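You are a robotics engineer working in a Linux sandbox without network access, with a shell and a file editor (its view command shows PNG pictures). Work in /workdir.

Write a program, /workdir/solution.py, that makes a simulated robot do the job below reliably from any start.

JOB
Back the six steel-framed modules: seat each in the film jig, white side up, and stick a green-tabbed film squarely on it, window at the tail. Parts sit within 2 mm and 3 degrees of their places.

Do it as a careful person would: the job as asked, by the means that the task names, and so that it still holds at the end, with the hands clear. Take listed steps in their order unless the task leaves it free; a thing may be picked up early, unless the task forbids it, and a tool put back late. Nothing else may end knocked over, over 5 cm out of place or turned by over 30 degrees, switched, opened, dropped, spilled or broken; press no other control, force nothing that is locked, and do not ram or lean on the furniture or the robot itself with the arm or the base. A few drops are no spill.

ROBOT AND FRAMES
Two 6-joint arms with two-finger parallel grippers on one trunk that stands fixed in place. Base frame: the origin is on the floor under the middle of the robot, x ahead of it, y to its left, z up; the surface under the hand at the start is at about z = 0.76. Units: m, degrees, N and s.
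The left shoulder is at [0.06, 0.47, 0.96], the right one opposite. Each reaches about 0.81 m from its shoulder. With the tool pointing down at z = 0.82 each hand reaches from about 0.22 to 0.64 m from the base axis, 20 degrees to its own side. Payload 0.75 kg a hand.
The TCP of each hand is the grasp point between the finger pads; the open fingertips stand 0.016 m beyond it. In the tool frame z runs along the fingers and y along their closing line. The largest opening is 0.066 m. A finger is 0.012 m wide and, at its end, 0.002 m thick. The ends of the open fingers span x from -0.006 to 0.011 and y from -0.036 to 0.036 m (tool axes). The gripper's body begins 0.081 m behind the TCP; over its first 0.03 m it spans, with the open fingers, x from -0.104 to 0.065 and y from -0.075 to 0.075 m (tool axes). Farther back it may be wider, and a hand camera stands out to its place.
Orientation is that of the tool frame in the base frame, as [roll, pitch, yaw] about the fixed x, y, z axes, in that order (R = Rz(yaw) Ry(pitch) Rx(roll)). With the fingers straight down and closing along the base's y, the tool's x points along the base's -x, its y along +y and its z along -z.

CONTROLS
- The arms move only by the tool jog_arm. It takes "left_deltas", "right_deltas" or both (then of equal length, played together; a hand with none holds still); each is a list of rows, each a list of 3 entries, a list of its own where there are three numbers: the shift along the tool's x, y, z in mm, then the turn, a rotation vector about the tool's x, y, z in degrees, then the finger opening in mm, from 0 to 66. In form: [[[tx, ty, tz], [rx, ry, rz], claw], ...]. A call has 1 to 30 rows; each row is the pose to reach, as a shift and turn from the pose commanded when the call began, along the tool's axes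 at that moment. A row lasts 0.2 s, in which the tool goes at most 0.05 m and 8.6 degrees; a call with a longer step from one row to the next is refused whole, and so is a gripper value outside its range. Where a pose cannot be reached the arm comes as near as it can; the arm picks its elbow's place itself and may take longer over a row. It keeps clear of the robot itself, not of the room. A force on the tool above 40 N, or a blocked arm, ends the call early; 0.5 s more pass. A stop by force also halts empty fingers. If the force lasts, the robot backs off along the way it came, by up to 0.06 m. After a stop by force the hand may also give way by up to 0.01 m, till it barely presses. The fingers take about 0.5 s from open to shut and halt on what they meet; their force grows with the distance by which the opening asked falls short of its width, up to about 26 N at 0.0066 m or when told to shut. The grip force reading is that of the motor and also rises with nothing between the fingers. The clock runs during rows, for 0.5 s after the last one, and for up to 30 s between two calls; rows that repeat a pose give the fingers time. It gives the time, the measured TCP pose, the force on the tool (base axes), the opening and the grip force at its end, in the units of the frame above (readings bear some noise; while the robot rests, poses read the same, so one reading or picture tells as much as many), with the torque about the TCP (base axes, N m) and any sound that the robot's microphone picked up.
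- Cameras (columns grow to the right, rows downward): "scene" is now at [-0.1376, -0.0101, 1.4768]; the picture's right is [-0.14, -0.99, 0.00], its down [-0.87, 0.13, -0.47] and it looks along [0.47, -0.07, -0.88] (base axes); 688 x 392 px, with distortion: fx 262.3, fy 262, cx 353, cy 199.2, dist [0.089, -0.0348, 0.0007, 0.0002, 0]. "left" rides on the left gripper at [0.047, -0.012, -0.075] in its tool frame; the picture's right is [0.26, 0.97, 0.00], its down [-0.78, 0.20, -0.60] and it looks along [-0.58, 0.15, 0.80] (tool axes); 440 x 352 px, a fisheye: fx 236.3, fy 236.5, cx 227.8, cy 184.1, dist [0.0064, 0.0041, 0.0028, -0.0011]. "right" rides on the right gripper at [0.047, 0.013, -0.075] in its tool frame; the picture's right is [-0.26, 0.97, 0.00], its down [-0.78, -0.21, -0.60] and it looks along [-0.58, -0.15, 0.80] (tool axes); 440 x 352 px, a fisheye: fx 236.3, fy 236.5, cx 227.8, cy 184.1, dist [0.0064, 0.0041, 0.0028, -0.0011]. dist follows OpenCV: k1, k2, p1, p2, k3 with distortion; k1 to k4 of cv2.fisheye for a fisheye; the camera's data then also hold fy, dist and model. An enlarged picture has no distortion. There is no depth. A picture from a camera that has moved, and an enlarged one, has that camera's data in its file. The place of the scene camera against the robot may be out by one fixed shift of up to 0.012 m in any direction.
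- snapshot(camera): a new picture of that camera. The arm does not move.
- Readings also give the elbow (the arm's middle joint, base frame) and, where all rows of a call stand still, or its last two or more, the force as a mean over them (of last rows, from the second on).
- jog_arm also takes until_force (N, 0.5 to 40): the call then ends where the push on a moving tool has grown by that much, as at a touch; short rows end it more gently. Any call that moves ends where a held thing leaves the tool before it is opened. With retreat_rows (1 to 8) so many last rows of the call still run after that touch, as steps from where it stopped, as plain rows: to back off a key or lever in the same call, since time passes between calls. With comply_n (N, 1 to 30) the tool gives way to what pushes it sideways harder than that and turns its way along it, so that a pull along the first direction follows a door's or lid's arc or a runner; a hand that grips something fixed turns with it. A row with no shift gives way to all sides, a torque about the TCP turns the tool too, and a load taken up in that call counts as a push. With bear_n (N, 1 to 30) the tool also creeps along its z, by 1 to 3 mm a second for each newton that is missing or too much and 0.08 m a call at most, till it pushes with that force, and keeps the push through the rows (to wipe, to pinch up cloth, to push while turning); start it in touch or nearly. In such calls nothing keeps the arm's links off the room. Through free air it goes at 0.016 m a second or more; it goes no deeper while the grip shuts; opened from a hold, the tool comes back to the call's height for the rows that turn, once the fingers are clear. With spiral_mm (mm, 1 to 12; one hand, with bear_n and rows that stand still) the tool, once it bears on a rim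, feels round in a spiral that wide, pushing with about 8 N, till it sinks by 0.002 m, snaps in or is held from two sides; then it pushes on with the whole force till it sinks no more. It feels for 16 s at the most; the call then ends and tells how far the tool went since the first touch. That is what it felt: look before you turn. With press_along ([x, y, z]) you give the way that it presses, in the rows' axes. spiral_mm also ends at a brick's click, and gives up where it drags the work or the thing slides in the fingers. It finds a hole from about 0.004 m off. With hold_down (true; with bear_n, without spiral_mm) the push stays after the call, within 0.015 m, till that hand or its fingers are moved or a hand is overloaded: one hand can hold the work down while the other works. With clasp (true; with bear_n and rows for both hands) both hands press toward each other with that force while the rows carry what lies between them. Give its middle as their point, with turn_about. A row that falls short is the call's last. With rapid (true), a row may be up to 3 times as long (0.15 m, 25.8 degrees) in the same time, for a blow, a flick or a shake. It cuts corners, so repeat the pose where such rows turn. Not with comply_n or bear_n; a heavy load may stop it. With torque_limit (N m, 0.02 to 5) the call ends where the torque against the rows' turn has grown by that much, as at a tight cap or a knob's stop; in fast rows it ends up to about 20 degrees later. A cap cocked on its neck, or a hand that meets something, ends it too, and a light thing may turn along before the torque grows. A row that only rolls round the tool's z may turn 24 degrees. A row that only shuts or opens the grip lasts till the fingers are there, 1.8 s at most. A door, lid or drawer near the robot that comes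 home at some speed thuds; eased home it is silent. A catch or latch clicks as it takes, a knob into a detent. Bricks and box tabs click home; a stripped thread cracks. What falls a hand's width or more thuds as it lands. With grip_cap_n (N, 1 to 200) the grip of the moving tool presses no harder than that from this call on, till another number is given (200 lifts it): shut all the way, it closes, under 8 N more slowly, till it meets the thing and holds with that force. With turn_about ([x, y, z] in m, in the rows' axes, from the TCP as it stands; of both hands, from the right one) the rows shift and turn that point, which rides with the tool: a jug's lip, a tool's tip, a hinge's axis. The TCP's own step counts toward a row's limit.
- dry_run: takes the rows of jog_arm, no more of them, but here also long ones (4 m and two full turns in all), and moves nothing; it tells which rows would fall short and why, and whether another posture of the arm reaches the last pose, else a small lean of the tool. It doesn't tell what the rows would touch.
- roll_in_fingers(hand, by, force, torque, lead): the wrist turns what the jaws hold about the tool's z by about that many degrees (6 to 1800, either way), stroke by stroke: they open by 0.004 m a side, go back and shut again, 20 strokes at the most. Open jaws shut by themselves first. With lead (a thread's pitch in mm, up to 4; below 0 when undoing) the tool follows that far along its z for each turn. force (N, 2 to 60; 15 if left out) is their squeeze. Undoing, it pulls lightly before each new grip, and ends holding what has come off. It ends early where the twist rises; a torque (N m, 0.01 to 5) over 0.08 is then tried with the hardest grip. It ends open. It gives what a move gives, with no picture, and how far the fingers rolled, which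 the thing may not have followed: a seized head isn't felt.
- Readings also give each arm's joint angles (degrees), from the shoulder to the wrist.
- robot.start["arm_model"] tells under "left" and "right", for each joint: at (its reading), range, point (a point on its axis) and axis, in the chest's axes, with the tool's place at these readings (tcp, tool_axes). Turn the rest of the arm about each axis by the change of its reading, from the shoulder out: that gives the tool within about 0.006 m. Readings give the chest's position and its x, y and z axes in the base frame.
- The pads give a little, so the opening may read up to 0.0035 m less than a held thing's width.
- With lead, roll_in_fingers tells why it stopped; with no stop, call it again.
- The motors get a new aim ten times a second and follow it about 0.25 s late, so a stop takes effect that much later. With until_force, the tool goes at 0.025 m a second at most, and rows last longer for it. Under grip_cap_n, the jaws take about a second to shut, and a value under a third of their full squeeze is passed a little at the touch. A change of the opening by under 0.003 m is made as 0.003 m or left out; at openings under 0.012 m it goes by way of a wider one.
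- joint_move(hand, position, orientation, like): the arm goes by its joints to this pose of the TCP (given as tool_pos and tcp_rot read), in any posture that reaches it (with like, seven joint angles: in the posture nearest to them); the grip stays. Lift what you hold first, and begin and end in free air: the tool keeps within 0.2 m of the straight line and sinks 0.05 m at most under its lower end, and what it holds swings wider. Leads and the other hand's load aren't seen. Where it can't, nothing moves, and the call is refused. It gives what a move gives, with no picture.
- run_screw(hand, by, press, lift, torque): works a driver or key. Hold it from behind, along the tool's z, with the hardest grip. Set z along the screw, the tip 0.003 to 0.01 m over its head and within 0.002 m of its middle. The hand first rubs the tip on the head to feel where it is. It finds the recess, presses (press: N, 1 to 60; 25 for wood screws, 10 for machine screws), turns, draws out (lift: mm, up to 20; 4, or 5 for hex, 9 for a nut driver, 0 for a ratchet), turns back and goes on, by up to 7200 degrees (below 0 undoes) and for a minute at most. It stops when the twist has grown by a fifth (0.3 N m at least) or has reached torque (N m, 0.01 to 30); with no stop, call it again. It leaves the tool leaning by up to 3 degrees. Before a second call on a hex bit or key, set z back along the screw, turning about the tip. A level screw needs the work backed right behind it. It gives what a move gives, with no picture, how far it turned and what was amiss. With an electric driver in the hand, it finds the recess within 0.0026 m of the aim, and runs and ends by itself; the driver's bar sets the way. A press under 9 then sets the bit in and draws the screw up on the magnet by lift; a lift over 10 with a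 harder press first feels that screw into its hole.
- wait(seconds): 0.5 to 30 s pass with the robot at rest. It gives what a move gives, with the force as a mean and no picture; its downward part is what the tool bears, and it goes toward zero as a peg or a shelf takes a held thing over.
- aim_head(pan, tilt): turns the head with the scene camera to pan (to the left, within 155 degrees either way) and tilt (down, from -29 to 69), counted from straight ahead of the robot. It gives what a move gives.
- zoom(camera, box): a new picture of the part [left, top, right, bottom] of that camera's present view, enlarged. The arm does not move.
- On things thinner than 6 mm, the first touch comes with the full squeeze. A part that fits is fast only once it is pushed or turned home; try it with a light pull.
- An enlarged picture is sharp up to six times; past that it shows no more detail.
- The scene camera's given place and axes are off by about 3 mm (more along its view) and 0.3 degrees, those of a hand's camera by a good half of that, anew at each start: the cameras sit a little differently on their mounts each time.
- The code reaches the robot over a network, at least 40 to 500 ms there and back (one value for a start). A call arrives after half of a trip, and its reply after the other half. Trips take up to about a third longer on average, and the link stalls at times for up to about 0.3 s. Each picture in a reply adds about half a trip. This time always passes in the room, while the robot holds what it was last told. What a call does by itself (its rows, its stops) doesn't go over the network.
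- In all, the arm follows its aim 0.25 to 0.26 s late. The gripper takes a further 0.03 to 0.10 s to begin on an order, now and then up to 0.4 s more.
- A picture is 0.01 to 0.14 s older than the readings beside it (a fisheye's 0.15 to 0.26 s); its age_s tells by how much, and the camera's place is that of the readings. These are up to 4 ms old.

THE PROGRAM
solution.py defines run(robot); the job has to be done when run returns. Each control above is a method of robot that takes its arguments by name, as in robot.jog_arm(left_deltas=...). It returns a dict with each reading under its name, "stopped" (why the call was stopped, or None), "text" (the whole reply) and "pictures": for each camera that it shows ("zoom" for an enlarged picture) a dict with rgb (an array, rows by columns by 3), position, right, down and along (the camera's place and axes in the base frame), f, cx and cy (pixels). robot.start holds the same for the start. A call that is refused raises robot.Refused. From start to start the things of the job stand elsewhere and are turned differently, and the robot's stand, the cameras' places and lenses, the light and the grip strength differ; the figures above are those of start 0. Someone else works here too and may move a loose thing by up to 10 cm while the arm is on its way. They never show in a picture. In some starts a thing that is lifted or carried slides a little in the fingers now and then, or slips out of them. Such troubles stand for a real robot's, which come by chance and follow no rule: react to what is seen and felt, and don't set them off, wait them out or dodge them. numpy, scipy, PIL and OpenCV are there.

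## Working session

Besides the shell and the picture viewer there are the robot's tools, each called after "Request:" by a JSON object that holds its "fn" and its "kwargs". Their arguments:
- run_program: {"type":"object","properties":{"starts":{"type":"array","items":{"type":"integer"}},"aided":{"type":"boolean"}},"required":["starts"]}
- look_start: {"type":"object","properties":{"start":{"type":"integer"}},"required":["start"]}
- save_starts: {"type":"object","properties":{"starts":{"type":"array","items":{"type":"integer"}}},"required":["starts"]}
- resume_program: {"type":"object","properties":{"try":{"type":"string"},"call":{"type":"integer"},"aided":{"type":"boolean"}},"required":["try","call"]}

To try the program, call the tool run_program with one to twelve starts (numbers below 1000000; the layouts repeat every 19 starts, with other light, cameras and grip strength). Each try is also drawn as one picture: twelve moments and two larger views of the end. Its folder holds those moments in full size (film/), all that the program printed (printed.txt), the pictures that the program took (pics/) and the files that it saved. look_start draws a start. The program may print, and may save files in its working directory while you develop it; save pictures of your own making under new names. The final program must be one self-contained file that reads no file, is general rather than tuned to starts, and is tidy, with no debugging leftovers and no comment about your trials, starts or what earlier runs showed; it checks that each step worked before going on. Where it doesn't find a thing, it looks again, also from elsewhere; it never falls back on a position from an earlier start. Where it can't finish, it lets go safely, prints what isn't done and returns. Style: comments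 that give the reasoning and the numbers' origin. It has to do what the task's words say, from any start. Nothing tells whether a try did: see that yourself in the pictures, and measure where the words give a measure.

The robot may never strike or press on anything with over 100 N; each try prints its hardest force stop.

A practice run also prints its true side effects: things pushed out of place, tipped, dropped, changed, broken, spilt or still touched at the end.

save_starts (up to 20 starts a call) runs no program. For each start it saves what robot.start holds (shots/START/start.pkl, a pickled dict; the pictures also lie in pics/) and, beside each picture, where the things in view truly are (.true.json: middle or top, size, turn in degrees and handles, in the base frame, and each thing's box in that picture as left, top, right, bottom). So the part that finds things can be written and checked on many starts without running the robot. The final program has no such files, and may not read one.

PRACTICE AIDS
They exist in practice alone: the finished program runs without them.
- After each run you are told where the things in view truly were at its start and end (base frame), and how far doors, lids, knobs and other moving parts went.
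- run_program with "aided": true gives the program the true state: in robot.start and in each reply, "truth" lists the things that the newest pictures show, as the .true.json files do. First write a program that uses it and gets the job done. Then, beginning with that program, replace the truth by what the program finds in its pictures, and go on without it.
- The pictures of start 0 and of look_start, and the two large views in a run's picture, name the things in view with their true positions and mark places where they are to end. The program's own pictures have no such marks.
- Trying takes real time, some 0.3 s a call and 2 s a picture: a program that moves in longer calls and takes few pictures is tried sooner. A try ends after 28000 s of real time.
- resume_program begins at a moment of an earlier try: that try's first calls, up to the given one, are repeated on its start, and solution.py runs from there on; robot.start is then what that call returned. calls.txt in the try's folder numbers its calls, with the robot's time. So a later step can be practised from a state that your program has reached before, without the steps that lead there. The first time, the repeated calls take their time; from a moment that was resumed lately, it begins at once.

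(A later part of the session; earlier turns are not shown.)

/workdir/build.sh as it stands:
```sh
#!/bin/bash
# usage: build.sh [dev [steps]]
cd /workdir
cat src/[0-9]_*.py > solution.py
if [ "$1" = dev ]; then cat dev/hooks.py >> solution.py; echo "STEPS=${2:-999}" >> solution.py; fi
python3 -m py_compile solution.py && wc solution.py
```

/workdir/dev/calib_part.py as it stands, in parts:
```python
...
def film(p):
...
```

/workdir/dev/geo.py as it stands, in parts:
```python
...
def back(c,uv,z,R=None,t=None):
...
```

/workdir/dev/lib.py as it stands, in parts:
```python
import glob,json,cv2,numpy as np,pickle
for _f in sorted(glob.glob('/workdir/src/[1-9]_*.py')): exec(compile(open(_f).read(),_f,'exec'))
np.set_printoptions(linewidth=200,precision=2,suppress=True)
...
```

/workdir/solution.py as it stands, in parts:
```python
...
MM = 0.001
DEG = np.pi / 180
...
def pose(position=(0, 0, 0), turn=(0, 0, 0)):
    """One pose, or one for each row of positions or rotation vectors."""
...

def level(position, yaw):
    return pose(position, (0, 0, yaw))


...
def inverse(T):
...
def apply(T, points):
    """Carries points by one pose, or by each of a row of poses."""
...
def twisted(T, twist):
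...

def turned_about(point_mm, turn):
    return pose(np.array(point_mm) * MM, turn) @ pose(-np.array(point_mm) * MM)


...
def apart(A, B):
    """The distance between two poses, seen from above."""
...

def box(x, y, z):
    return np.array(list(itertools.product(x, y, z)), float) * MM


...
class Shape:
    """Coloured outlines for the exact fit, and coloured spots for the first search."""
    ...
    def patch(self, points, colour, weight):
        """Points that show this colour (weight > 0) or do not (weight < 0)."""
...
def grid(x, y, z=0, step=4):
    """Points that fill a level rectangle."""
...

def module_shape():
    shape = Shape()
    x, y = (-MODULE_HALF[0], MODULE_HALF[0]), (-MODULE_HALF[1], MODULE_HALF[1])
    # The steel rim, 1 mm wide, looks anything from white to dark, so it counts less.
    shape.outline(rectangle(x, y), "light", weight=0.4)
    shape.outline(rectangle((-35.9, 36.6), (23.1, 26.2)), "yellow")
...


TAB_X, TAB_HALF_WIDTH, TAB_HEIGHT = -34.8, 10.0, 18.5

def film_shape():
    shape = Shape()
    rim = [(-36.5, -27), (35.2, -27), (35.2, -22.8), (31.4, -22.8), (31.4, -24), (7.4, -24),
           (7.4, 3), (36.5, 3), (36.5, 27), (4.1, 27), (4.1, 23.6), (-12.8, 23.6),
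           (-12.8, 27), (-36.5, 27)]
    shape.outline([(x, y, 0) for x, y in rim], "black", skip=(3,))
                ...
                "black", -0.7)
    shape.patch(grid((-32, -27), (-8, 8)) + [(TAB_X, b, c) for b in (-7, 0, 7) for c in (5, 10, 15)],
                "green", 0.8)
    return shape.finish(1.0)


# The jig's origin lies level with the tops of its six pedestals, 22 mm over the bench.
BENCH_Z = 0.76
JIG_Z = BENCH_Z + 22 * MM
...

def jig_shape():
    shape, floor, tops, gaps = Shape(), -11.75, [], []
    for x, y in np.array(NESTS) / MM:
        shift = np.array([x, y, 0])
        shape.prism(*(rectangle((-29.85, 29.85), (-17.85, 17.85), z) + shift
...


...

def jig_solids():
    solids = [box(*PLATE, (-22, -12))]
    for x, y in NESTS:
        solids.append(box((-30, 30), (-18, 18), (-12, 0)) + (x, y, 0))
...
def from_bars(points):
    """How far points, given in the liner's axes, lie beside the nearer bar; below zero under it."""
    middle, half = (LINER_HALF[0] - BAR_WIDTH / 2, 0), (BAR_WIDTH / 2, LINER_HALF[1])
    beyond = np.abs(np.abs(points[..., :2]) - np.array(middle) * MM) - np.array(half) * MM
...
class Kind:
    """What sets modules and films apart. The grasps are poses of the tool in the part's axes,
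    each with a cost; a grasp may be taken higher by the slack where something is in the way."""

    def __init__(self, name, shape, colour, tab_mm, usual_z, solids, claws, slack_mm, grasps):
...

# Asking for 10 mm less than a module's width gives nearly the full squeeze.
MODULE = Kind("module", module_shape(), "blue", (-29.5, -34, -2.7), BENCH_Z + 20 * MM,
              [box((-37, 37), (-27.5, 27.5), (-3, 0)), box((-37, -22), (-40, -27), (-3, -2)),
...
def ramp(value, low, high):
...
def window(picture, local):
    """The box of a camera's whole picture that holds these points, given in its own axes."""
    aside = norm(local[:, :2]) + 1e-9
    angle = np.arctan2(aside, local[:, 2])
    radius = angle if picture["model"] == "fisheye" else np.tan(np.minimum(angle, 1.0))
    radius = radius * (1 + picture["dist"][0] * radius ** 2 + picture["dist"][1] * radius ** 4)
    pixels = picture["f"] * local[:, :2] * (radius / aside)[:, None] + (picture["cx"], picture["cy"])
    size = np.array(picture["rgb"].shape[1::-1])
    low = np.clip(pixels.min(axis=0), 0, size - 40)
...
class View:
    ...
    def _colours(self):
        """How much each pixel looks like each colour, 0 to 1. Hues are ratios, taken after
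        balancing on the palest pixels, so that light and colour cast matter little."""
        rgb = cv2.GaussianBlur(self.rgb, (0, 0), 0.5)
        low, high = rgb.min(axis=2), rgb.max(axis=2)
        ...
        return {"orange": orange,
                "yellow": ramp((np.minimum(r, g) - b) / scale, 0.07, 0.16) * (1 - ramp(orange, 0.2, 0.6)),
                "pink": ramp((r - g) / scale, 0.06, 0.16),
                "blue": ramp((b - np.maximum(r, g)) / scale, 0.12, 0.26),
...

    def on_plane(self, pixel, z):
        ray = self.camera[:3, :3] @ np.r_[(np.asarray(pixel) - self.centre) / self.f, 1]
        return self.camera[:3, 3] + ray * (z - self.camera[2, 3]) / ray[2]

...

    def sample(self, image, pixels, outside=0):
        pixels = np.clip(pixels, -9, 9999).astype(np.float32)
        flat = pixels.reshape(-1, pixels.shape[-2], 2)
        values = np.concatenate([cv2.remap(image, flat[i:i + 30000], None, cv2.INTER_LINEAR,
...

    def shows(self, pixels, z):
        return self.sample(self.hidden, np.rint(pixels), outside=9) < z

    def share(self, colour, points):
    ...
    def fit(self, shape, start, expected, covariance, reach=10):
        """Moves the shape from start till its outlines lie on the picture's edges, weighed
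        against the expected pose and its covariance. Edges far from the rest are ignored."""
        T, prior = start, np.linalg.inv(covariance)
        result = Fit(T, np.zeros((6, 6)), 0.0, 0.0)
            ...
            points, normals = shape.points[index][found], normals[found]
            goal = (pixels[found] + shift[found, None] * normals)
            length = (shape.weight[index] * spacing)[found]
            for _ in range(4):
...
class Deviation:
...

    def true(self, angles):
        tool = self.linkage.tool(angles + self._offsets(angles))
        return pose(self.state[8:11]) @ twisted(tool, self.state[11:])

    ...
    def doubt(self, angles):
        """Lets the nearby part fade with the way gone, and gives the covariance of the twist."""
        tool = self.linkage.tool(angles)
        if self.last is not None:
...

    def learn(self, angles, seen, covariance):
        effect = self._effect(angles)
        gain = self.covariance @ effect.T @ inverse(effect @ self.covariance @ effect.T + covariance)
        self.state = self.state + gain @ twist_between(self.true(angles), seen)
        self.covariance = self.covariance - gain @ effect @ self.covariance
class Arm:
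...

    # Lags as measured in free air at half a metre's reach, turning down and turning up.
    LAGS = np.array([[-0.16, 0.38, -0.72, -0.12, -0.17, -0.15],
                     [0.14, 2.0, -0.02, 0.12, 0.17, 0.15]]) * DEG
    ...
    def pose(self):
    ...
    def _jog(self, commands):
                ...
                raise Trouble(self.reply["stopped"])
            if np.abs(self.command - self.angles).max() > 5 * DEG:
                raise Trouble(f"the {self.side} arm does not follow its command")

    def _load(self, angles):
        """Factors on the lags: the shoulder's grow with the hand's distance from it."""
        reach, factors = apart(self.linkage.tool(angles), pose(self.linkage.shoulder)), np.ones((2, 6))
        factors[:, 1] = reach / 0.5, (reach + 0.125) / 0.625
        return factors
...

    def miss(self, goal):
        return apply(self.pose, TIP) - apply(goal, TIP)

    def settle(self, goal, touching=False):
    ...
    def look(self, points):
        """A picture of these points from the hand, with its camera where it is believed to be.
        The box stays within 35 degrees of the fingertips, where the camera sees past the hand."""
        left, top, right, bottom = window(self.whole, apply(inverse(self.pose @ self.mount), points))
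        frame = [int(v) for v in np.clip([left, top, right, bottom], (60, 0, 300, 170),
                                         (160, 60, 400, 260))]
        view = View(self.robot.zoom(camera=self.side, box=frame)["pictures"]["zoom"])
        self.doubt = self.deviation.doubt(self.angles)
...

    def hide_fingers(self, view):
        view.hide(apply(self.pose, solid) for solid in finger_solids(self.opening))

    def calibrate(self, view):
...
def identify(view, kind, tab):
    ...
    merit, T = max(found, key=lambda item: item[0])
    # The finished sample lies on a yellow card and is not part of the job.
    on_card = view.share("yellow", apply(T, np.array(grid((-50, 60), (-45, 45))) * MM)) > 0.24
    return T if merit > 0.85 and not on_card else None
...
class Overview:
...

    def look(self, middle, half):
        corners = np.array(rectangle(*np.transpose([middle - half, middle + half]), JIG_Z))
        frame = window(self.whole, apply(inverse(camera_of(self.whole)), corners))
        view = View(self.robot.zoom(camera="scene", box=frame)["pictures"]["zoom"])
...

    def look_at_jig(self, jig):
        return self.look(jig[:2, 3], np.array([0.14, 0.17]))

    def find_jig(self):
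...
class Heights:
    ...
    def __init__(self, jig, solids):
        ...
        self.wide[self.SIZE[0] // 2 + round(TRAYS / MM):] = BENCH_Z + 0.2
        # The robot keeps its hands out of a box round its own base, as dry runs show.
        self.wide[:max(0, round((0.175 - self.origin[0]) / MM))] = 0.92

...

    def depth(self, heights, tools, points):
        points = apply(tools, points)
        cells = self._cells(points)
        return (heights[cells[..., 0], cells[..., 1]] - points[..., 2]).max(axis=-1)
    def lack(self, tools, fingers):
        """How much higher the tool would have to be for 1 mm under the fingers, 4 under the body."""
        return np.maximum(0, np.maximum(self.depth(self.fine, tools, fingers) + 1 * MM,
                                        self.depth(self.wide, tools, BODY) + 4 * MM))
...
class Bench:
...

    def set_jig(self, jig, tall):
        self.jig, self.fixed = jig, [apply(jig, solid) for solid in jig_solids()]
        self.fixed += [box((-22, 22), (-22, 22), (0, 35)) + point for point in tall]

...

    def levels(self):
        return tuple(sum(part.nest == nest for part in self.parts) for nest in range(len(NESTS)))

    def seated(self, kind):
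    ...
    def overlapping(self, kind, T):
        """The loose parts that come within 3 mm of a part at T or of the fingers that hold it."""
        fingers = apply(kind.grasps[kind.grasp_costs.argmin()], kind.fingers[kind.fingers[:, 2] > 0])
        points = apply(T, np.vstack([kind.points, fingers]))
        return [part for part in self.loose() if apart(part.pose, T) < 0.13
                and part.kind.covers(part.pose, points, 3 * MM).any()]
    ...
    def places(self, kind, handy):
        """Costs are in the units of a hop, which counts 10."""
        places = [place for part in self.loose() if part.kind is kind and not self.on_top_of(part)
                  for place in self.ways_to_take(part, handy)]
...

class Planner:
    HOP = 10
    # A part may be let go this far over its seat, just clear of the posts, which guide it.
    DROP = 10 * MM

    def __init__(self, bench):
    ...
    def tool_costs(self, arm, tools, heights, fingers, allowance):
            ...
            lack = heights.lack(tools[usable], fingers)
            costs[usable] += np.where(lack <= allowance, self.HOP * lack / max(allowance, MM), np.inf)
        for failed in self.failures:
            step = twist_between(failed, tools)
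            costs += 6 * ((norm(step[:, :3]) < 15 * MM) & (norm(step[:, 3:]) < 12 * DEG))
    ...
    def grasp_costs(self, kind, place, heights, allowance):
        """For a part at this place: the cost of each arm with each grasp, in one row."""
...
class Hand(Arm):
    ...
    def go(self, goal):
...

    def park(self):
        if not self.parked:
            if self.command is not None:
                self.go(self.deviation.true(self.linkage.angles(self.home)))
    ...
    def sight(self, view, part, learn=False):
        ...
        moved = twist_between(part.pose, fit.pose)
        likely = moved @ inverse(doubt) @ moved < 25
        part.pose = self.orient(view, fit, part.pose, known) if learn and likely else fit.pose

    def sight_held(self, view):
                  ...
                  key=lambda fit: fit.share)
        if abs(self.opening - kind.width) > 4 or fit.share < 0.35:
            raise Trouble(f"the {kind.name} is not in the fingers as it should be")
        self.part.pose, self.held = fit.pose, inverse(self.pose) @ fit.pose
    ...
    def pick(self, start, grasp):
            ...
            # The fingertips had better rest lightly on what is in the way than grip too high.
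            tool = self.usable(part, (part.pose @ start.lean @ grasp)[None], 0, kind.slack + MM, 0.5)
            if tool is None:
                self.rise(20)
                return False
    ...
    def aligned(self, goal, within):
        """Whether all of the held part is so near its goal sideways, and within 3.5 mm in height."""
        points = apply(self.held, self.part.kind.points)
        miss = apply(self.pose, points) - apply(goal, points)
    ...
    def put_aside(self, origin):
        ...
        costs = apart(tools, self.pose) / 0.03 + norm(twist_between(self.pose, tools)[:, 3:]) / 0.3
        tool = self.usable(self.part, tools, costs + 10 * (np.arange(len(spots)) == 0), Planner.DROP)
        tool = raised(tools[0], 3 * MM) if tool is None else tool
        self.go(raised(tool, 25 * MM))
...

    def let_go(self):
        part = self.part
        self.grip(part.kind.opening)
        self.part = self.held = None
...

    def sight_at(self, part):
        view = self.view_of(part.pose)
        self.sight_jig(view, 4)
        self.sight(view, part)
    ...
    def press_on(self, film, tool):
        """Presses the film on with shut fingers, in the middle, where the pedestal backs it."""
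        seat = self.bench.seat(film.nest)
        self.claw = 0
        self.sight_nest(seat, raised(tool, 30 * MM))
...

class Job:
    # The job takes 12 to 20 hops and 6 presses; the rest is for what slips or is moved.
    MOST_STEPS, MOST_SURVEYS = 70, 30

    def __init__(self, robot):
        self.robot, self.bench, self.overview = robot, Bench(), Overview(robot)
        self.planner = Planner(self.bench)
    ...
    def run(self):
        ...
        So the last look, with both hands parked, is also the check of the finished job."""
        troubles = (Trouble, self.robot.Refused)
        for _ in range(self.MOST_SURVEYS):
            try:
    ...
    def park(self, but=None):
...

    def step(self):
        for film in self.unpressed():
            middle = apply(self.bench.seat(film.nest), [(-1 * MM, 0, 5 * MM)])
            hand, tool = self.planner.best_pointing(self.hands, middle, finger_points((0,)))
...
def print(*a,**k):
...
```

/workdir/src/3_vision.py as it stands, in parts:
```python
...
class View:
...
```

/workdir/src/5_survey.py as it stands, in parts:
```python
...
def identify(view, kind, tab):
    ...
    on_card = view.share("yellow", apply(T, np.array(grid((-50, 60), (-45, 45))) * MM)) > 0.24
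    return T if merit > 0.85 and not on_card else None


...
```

View /workdir/runs/042_start72/film.png

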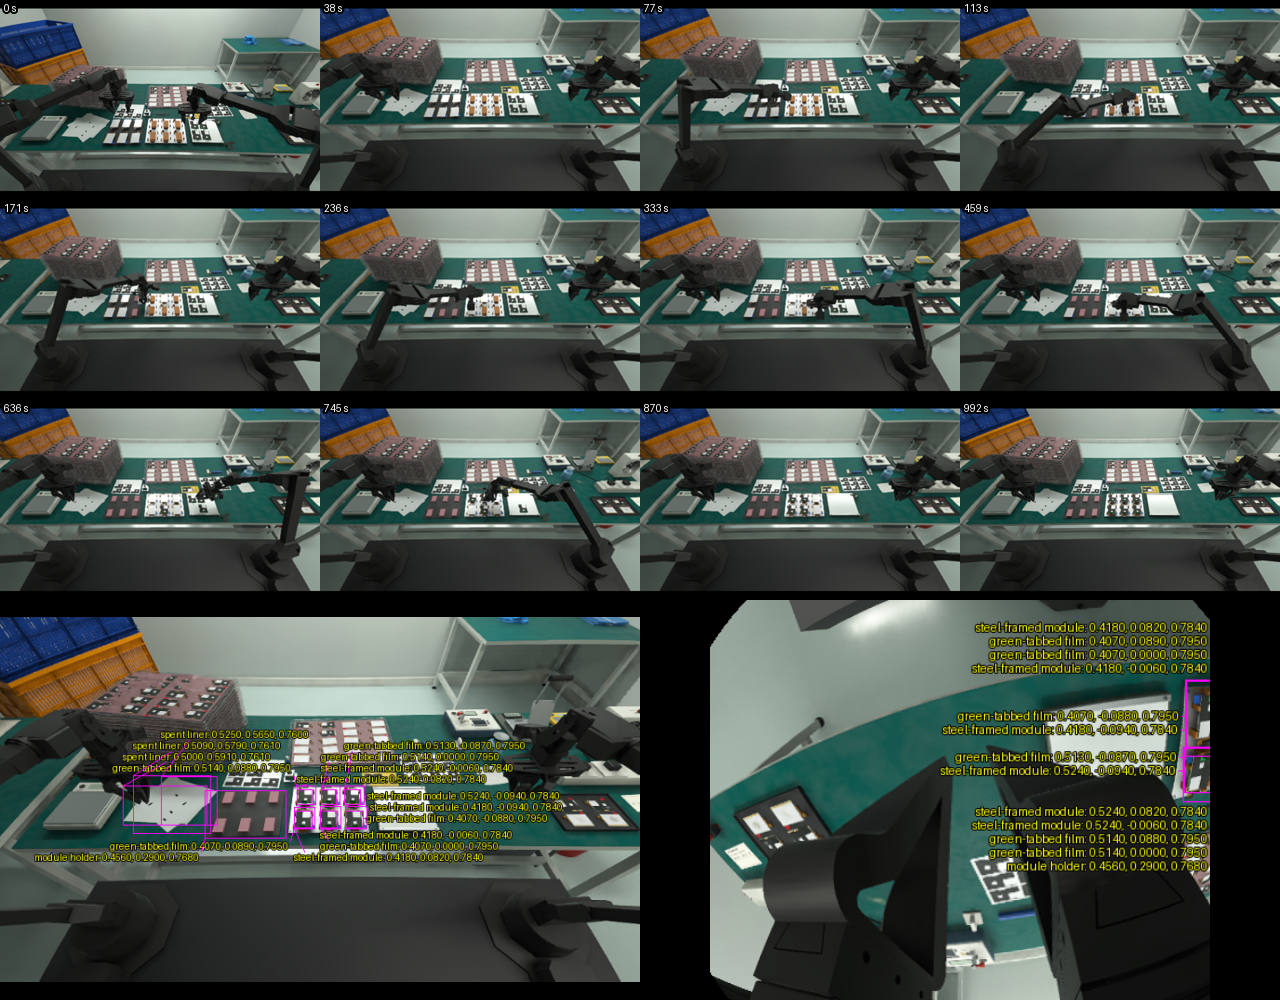

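```bash
cd /workdir && cp -r src old/src_1310 && cat dev/ed.py && cat > src/0_about.py <<'E'
"""Backs six steel-framed modules: seats each in the film jig and sticks a film squarely on it.

The head's camera finds the jig, the modules and the films by fitting their outlines to enlarged
pictures. A planner then chooses one hop at a time: which hand takes which part where. The arms'
readings are farther off than the 2 mm and 3 degrees that the job allows, so each hand measures
the part and the jig again from close by, before it grips and before it lets go. A module is
checked in its nest before a film goes on it; a film is checked, pressed on and checked again.
When a step fails, the hand puts down what it holds and the work goes on from a fresh look.

Lengths are in metres and angles in radians, unless a name or a heading says otherwise.
"""
E
cat > /tmp/tidy.py <<'E'
def sub(f, a, b):
    p='/workdir/src/'+f+'.py'; s=open(p).read()
    assert s.count(a)==1, (f, a, s.count(a))
    open(p,'w').write(s.replace(a,b))

sub('1_geometry','''def level(position, yaw):
''','''def level(position, yaw):
    """A pose with its z straight up."""
''')
sub('1_geometry','''def turned_about(point_mm, turn):
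''','''def turned_about(point_mm, turn):
    """A turn that leaves this point where it is."""
''')

f='2_shapes'
sub(f,'''def box(x, y, z):
''','''def box(x, y, z):
    """The eight corners, in metres, of a box with these spans."""
''')
sub(f,'''def module_shape():
    shape = Shape()
''','''def module_shape():
    """The white side: a yellow stripe along one long edge, a blue tab on the other, and the
    orange flex at the tail. Together they tell which way round the module lies."""
    shape = Shape()
''')
sub(f,'''def film_shape():
    shape = Shape()
''','''def film_shape():
    """A black sheet with a window at one end, a square hole, and an upright green tab at the
    other end. The tab's upright edges bend, so they count less."""
    shape = Shape()
''')
sub(f,'''    shape.patch(grid((-32, -27), (-8, 8)) + [(TAB_X, b, c) for b in (-7, 0, 7) for c in (5, 10, 15)],
                "green", 0.8)
''','''    shape.patch(grid((-32, -27), (-8, 8))
                + [(TAB_X, b, c) for b in (-7, 0, 7) for c in (5, 10, 15)], "green", 0.8)
''')
sub(f,'''# The jig's origin lies level with the tops of its six pedestals, 22 mm over the bench.
''','''# The bench's height is given with the job. The jig's origin lies in its middle, level with the
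# tops of its six pedestals, 22 mm over the bench.
''')
sub(f,'''def jig_shape():
''','''def jig_shape():
    """Orange pedestals and posts on a pale plate. The posts differ from side to side, to leave
    room for a module's tab and flex, and so they tell which way the tails go."""
''')
sub(f,'''def jig_solids():
''','''def jig_solids():
    """The jig as boxes for the hands to keep clear of."""
''')
sub(f,'''    """How far points, given in the liner's axes, lie beside the nearer bar; below zero under it."""
''','''    """How far points in the liner's axes lie beside the nearer bar; below zero under it."""
''')
sub(f,'''    """What sets modules and films apart. The grasps are poses of the tool in the part's axes,
    each with a cost; a grasp may be taken higher by the slack where something is in the way."""
''','''    """What sets modules and films apart. The claws are the fingers' opening on the way, on the
    part and as asked for to grip it, in mm. The grasps are poses of the tool in the part's axes,
    each with a cost; a grasp may be taken higher by the slack where something is in the way."""
''')
sub(f,'''# Asking for 10 mm less than a module's width gives nearly the full squeeze.
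''','''# The holder carries a module's top 20 mm over the bench. Asking for 10 mm less than its width
# gives nearly the full squeeze.
''')

f='3_vision'
sub(f,'''    pixels = picture["f"] * local[:, :2] * (radius / aside)[:, None] + (picture["cx"], picture["cy"])
''','''    pixels = (picture["f"] * local[:, :2] * (radius / aside)[:, None]
              + (picture["cx"], picture["cy"]))
''')
sub(f,'''    """The box of a camera's whole picture that holds these points, given in its own axes."""
''','''    """The box of a camera's whole picture that holds these points, given in its own axes.
    The two leading terms of the distortion are enough for that."""
''')
sub(f,'''        balancing on the palest pixels, so that light and colour cast matter little."""
''','''        balancing on the palest pixels, so that light and colour cast matter little. Each ramp
        lies between what the colour itself shows and what the things beside it show."""
''')
sub(f,'''                "yellow": ramp((np.minimum(r, g) - b) / scale, 0.07, 0.16) * (1 - ramp(orange, 0.2, 0.6)),
''','''                "yellow": (ramp((np.minimum(r, g) - b) / scale, 0.07, 0.16)
                           * (1 - ramp(orange, 0.2, 0.6))),
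''')
sub(f,'''    def on_plane(self, pixel, z):
''','''    def on_plane(self, pixel, z):
        """The point at this height that the pixel shows."""
''')
sub(f,'''    def sample(self, image, pixels, outside=0):
''','''    def sample(self, image, pixels, outside=0):
        """The image's values at these pixels; OpenCV takes under 32768 rows at a time."""
''')
sub(f,'''    def shows(self, pixels, z):
''','''    def shows(self, pixels, z):
        """Whether points at these pixels and heights are in the picture and not hidden."""
''')
sub(f,'''        against the expected pose and its covariance. Edges far from the rest are ignored."""
''','''        against the expected pose and its covariance. The edges are sought within reach pixels
        at first and within fewer each round, and those far from the rest are ignored."""
''')
sub(f,'''            goal = (pixels[found] + shift[found, None] * normals)
''','''            goal = pixels[found] + shift[found, None] * normals
''')

f='4_arm'
sub(f,'''        gain = self.covariance @ effect.T @ inverse(effect @ self.covariance @ effect.T + covariance)
''','''        gain = (self.covariance @ effect.T
                @ inverse(effect @ self.covariance @ effect.T + covariance))
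''')
sub(f,'''    def learn(self, angles, seen, covariance):
''','''    def learn(self, angles, seen, covariance):
        """Takes in that the tool was seen at this pose while these angles were read."""
''')
sub(f,'''        """Lets the nearby part fade with the way gone, and gives the covariance of the twist."""
''','''        """Lets the nearby part fade with the way gone (to a third in 0.3 m or one radian),
        and gives the covariance of the tool's twist."""
''')
sub(f,'''    def true(self, angles):
''','''    def true(self, angles):
        """Where the tool truly is when these angles are read."""
''')
sub(f,'''    # Lags as measured in free air at half a metre's reach, turning down and turning up.
''','''    # Command less reading for each joint, turning down and turning up, in free air at half a
    # metre's reach.
''')
sub(f,'''        reach, factors = apart(self.linkage.tool(angles), pose(self.linkage.shoulder)), np.ones((2, 6))
''','''        reach = apart(self.linkage.tool(angles), pose(self.linkage.shoulder))
        factors = np.ones((2, 6))
''')
sub(f,'''            if np.abs(self.command - self.angles).max() > 5 * DEG:
''','''            # Twice the largest lag in free air means that something holds the arm back.
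            if np.abs(self.command - self.angles).max() > 5 * DEG:
''')
sub(f,'''    def miss(self, goal):
''','''    def miss(self, goal):
        """How far the fingertips are from where this pose of the tool would have them."""
''')
sub(f,'''        """A picture of these points from the hand, with its camera where it is believed to be.
        The box stays within 35 degrees of the fingertips, where the camera sees past the hand."""
        left, top, right, bottom = window(self.whole, apply(inverse(self.pose @ self.mount), points))
        frame = [int(v) for v in np.clip([left, top, right, bottom], (60, 0, 300, 170),
                                         (160, 60, 400, 260))]
''','''        """A picture of these points from the hand, with its camera where it is believed to be.
        The box stays within 35 degrees of the fingertips, where the camera sees past the hand."""
        frame = window(self.whole, apply(inverse(self.pose @ self.mount), points))
        frame = [int(v) for v in np.clip(frame, (60, 0, 300, 170), (160, 60, 400, 260))]
''')
sub(f,'''    def hide_fingers(self, view):
''','''    def hide_fingers(self, view):
        """Marks the fingers in the view, so that their black is not taken for a film's."""
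''')

f='5_survey'
sub(f,'''    # The finished sample lies on a yellow card and is not part of the job.
''','''    # The finished sample lies on a yellow card and is not part of the job. Of the two points
    # that outline and spots can score, clutter of the tab's colour stays under one half each.
''' .replace("stays under one half each","gets well under one"))
sub(f,'''    def look(self, middle, half):
''','''    def look(self, middle, half):
        """An enlarged picture of a rectangle on the bench."""
''')
sub(f,'''    def look_at_jig(self, jig):
''','''    def look_at_jig(self, jig):
        """Takes in the jig's plate and 30 mm round it."""
''')

f='6_plan'
sub(f,'''        # The robot keeps its hands out of a box round its own base, as dry runs show.
''','''        # The robot itself keeps its hands out of this box round its base.
''')
sub(f,'''    def depth(self, heights, tools, points):
''','''    def depth(self, heights, tools, points):
        """For each pose, how far the deepest of the points that it carries lies under the map."""
''')
sub(f,'''        """How much higher the tool would have to be for 1 mm under the fingers, 4 under the body."""
''','''        """How much higher the tool has to be for 1 mm under the fingers and 4 under the body."""
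''')
sub(f,'''        fingers = apply(kind.grasps[kind.grasp_costs.argmin()], kind.fingers[kind.fingers[:, 2] > 0])
''','''        fingers = apply(kind.grasps[kind.grasp_costs.argmin()],
                        kind.fingers[kind.fingers[:, 2] > 0])
''')
sub(f,'''            costs[usable] += np.where(lack <= allowance, self.HOP * lack / max(allowance, MM), np.inf)
''','''            costs[usable] += np.where(lack <= allowance, self.HOP * lack / max(allowance, MM),
                                      np.inf)
''')
sub(f,'''    def set_jig(self, jig, tall):
''','''    def set_jig(self, jig, tall):
        """Upright things get a generous box, since one camera can't tell their distance well."""
''')
sub(f,'''    def levels(self):
''','''    def levels(self):
        """What each nest holds: 0 nothing, 1 a module, 2 a module with its film."""
''')
sub(f,'''        """Costs are in the units of a hop, which counts 10."""
''','''        """All places that such a part may be taken from or put to. Their costs are in the
        units of a hop, which counts 10."""
''')
sub(f,'''class Planner:
    HOP = 10
''','''class Planner:
    """Chooses the next hop and its grasp, anew after each step."""

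    HOP = 10
''')

f='7_hand'
sub(f,'''            tool = self.usable(part, (part.pose @ start.lean @ grasp)[None], 0, kind.slack + MM, 0.5)
''','''            tool = self.usable(part, (part.pose @ start.lean @ grasp)[None], 0, kind.slack + MM,
                               share=0.5)
''')
sub(f,'''        """Whether all of the held part is so near its goal sideways, and within 3.5 mm in height."""
''','''        """Whether all of the held part is so near its goal sideways, and 3.5 mm in height."""
''')
sub(f,'''        tool = self.usable(self.part, tools, costs + 10 * (np.arange(len(spots)) == 0), Planner.DROP)
''','''        costs[0] += Planner.HOP
        tool = self.usable(self.part, tools, costs, Planner.DROP)
''')
sub(f,'''        likely = moved @ inverse(doubt) @ moved < 25
''','''        # Chance alone takes six unknowns past this chi-square less than once in a thousand.
        likely = moved @ inverse(doubt) @ moved < 25
''')
sub(f,'''        if abs(self.opening - kind.width) > 4 or fit.share < 0.35:
''','''        # The pads give by up to 3.5 mm.
        if abs(self.opening - kind.width) > 4 or fit.share < 0.35:
''')
sub(f,'''    def let_go(self):
''','''    def let_go(self):
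        """Opens the fingers and lifts them clear, slowly while they are beside the part."""
''')
sub(f,'''    def sight_at(self, part):
''','''    def sight_at(self, part):
        """Measures a part that has been let go, against the jig where that is in sight."""
''')
sub(f,'''    def park(self):
''','''    def park(self):
        """Goes home. The absolute move at the end also sets the known command right again."""
''')
sub(f,'''        """Presses the film on with shut fingers, in the middle, where the pedestal backs it."""
''','''        """Presses the film on with shut fingers, in the middle, where the pedestal backs it.
        10 N is about what a fingertip gives a label."""
''')

f='8_job'
sub(f,'''class Job:
    # The job takes 12 to 20 hops and 6 presses; the rest is for what slips or is moved.
''','''class Job:
    """Looks, plans and works till all six nests hold a module with its film pressed on."""

    # Twelve parts at up to three hops each and six presses make 42 steps; the rest is for what
    # slips or is moved.
''')
sub(f,'''    def step(self):
''','''    def step(self):
        """Presses a fresh film on, or else makes the next hop; tells whether either was due."""
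''')
sub(f,'''        troubles = (Trouble, self.robot.Refused)
        for _''','''        troubles = (Trouble, self.robot.Refused, np.linalg.LinAlgError)
        for _''')
E
python3 /tmp/tidy.py && awk 'length>100 {print FILENAME": "FNR": "length}' src/*.py; ./build.sh
cat > dev/astdiff.py <<'E'
import ast,sys,glob,difflib
def norm(d):
    t=ast.parse(''.join(open(f).read() for f in sorted(glob.glob(d+'/[0-9]_*.py'))))
    for n in ast.walk(t):
        if isinstance(n,(ast.Module,ast.FunctionDef,ast.ClassDef)) and ast.get_docstring(n) is not None:
            n.body=n.body[1:] or [ast.Pass()]
    return ast.unparse(t).split('\n')
for l in difflib.unified_diff(norm(sys.argv[1]),norm(sys.argv[2]),n=0,lineterm=''):
    if not l.startswith('@@'): print(l[:220])
E
python3 dev/astdiff.py old/src_1310 src
python3 - <<'E'
import ast,re,collections
s=open('/workdir/solution.py').read(); t=ast.parse(s)
names=[n.name for n in ast.walk(t) if isinstance(n,(ast.FunctionDef,ast.ClassDef))]
names+=[x.id for n in ast.walk(t) if isinstance(n,ast.Assign) for tt in n.targets for x in ast.walk(tt) if isinstance(x,ast.Name)]
names+=[x.attr for n in ast.walk(t) if isinstance(n,ast.Assign) for tt in n.targets for x in ast.walk(tt) if isinstance(x,ast.Attribute)]
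loads=collections.Counter([n.id for n in ast.walk(t) if isinstance(n,ast.Name) and isinstance(n.ctx,ast.Load)]+[n.attr for n in ast.walk(t) if isinstance(n,ast.Attribute) and isinstance(n.ctx,ast.Load)])
print('unused:',sorted({n for n in names if not loads[n]}))
E
grep -n -i -E "trial|earlier|\brun[s ]|debug|start [0-9]|TODO|tries|practice" solution.py
```

```text
def sub(f,a,b,n=1):
    s=open(f).read(); assert s.count(a)>=1,(f,a); assert n!=1 or s.count(a)==1,(f,a,s.count(a)); open(f,'w').write(s.replace(a,b))
def between(f,a,b,new):
    s=open(f).read(); i=s.index(a); j=s.index(b,i); open(f,'w').write(s[:i]+new+s[j:])
  2020  12901 101587 solution.py
--- 
+++ 
-        reach, factors = (apart(self.linkage.tool(angles), pose(self.linkage.shoulder)), np.ones((2, 6)))
+        reach = apart(self.linkage.tool(angles), pose(self.linkage.shoulder))
+        factors = np.ones((2, 6))
-        left, top, right, bottom = window(self.whole, apply(inverse(self.pose @ self.mount), points))
-        frame = [int(v) for v in np.clip([left, top, right, bottom], (60, 0, 300, 170), (160, 60, 400, 260))]
+        frame = window(self.whole, apply(inverse(self.pose @ self.mount), points))
+        frame = [int(v) for v in np.clip(frame, (60, 0, 300, 170), (160, 60, 400, 260))]
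-            tool = self.usable(part, (part.pose @ start.lean @ grasp)[None], 0, kind.slack + MM, 0.5)
+            tool = self.usable(part, (part.pose @ start.lean @ grasp)[None], 0, kind.slack + MM, share=0.5)
-        tool = self.usable(self.part, tools, costs + 10 * (np.arange(len(spots)) == 0), Planner.DROP)
+        costs[0] += Planner.HOP
+        tool = self.usable(self.part, tools, costs, Planner.DROP)
-        troubles = (Trouble, self.robot.Refused)
+        troubles = (Trouble, self.robot.Refused, np.linalg.LinAlgError)
unused: ['_']
297:# runs along each of its two ends.
569:        """The best match among the guesses, improved by scattered tries of shrinking size."""
573:            tries = twisted(best, scale * scatter)
574:            best = tries[self.match(shape, tries).argmax()]
973:        for earlier in self.mounts_seen:
974:            step = twist_between(mount, earlier)
1304:        """Whether the film runs under a clamp bar; the head's camera is good to 3 mm in this."""
1948:            # A film that runs under a clamp bar is made out better once the bars are known.
```

```bash
cd /workdir && python3 - <<'E'
import sys; sys.path.insert(0,'dev')
from ed import sub
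sub('src/5_survey.py','''    # The finished sample lies on a yellow card and is not part of the job. Of the two points
    # that outline and spots can score, clutter of the tab's colour gets well under one.
''','''    # The finished sample lies on a yellow card and is not part of the job.
''')
sub('src/5_survey.py','''    return T if merit > 0.85 and not on_card else None
''','''    # Outline and spots each score up to 1; a half-hidden part still gets about half of each.
    return T if merit > 0.85 and not on_card else None
''')
sub('src/3_vision.py','improved by scattered tries of shrinking size','improved by ever closer scattered ones')
sub('src/3_vision.py','''            tries = twisted(best, scale * scatter)
            best = tries[self.match(shape, tries).argmax()]
''','''            guesses = twisted(best, scale * scatter)
            best = guesses[self.match(shape, guesses).argmax()]
''')
E
./build.sh && tail -5 solution.py && head -20 solution.py && md5sum solution.py
```

```text
  2020  12898 101573 solution.py
            hand.rise(30)


def run(robot):
    Job(robot).run()
"""Backs six steel-framed modules: seats each in the film jig and sticks a film squarely on it.

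The head's camera finds the jig, the modules and the films by fitting their outlines to enlarged
pictures. A planner then chooses one hop at a time: which hand takes which part where. The arms'
readings are farther off than the 2 mm and 3 degrees that the job allows, so each hand measures
the part and the jig again from close by, before it grips and before it lets go. A module is
checked in its nest before a film goes on it; a film is checked, pressed on and checked again.
When a step fails, the hand puts down what it holds and the work goes on from a fresh look.

Lengths are in metres and angles in radians, unless a name or a heading says otherwise.
"""
import heapq
import itertools

import cv2
import numpy as np
from scipy.spatial.transform import Rotation

MM = 0.001
DEG = np.pi / 180
992d4837543ad1ce5e28eaaba317be27  solution.py
```

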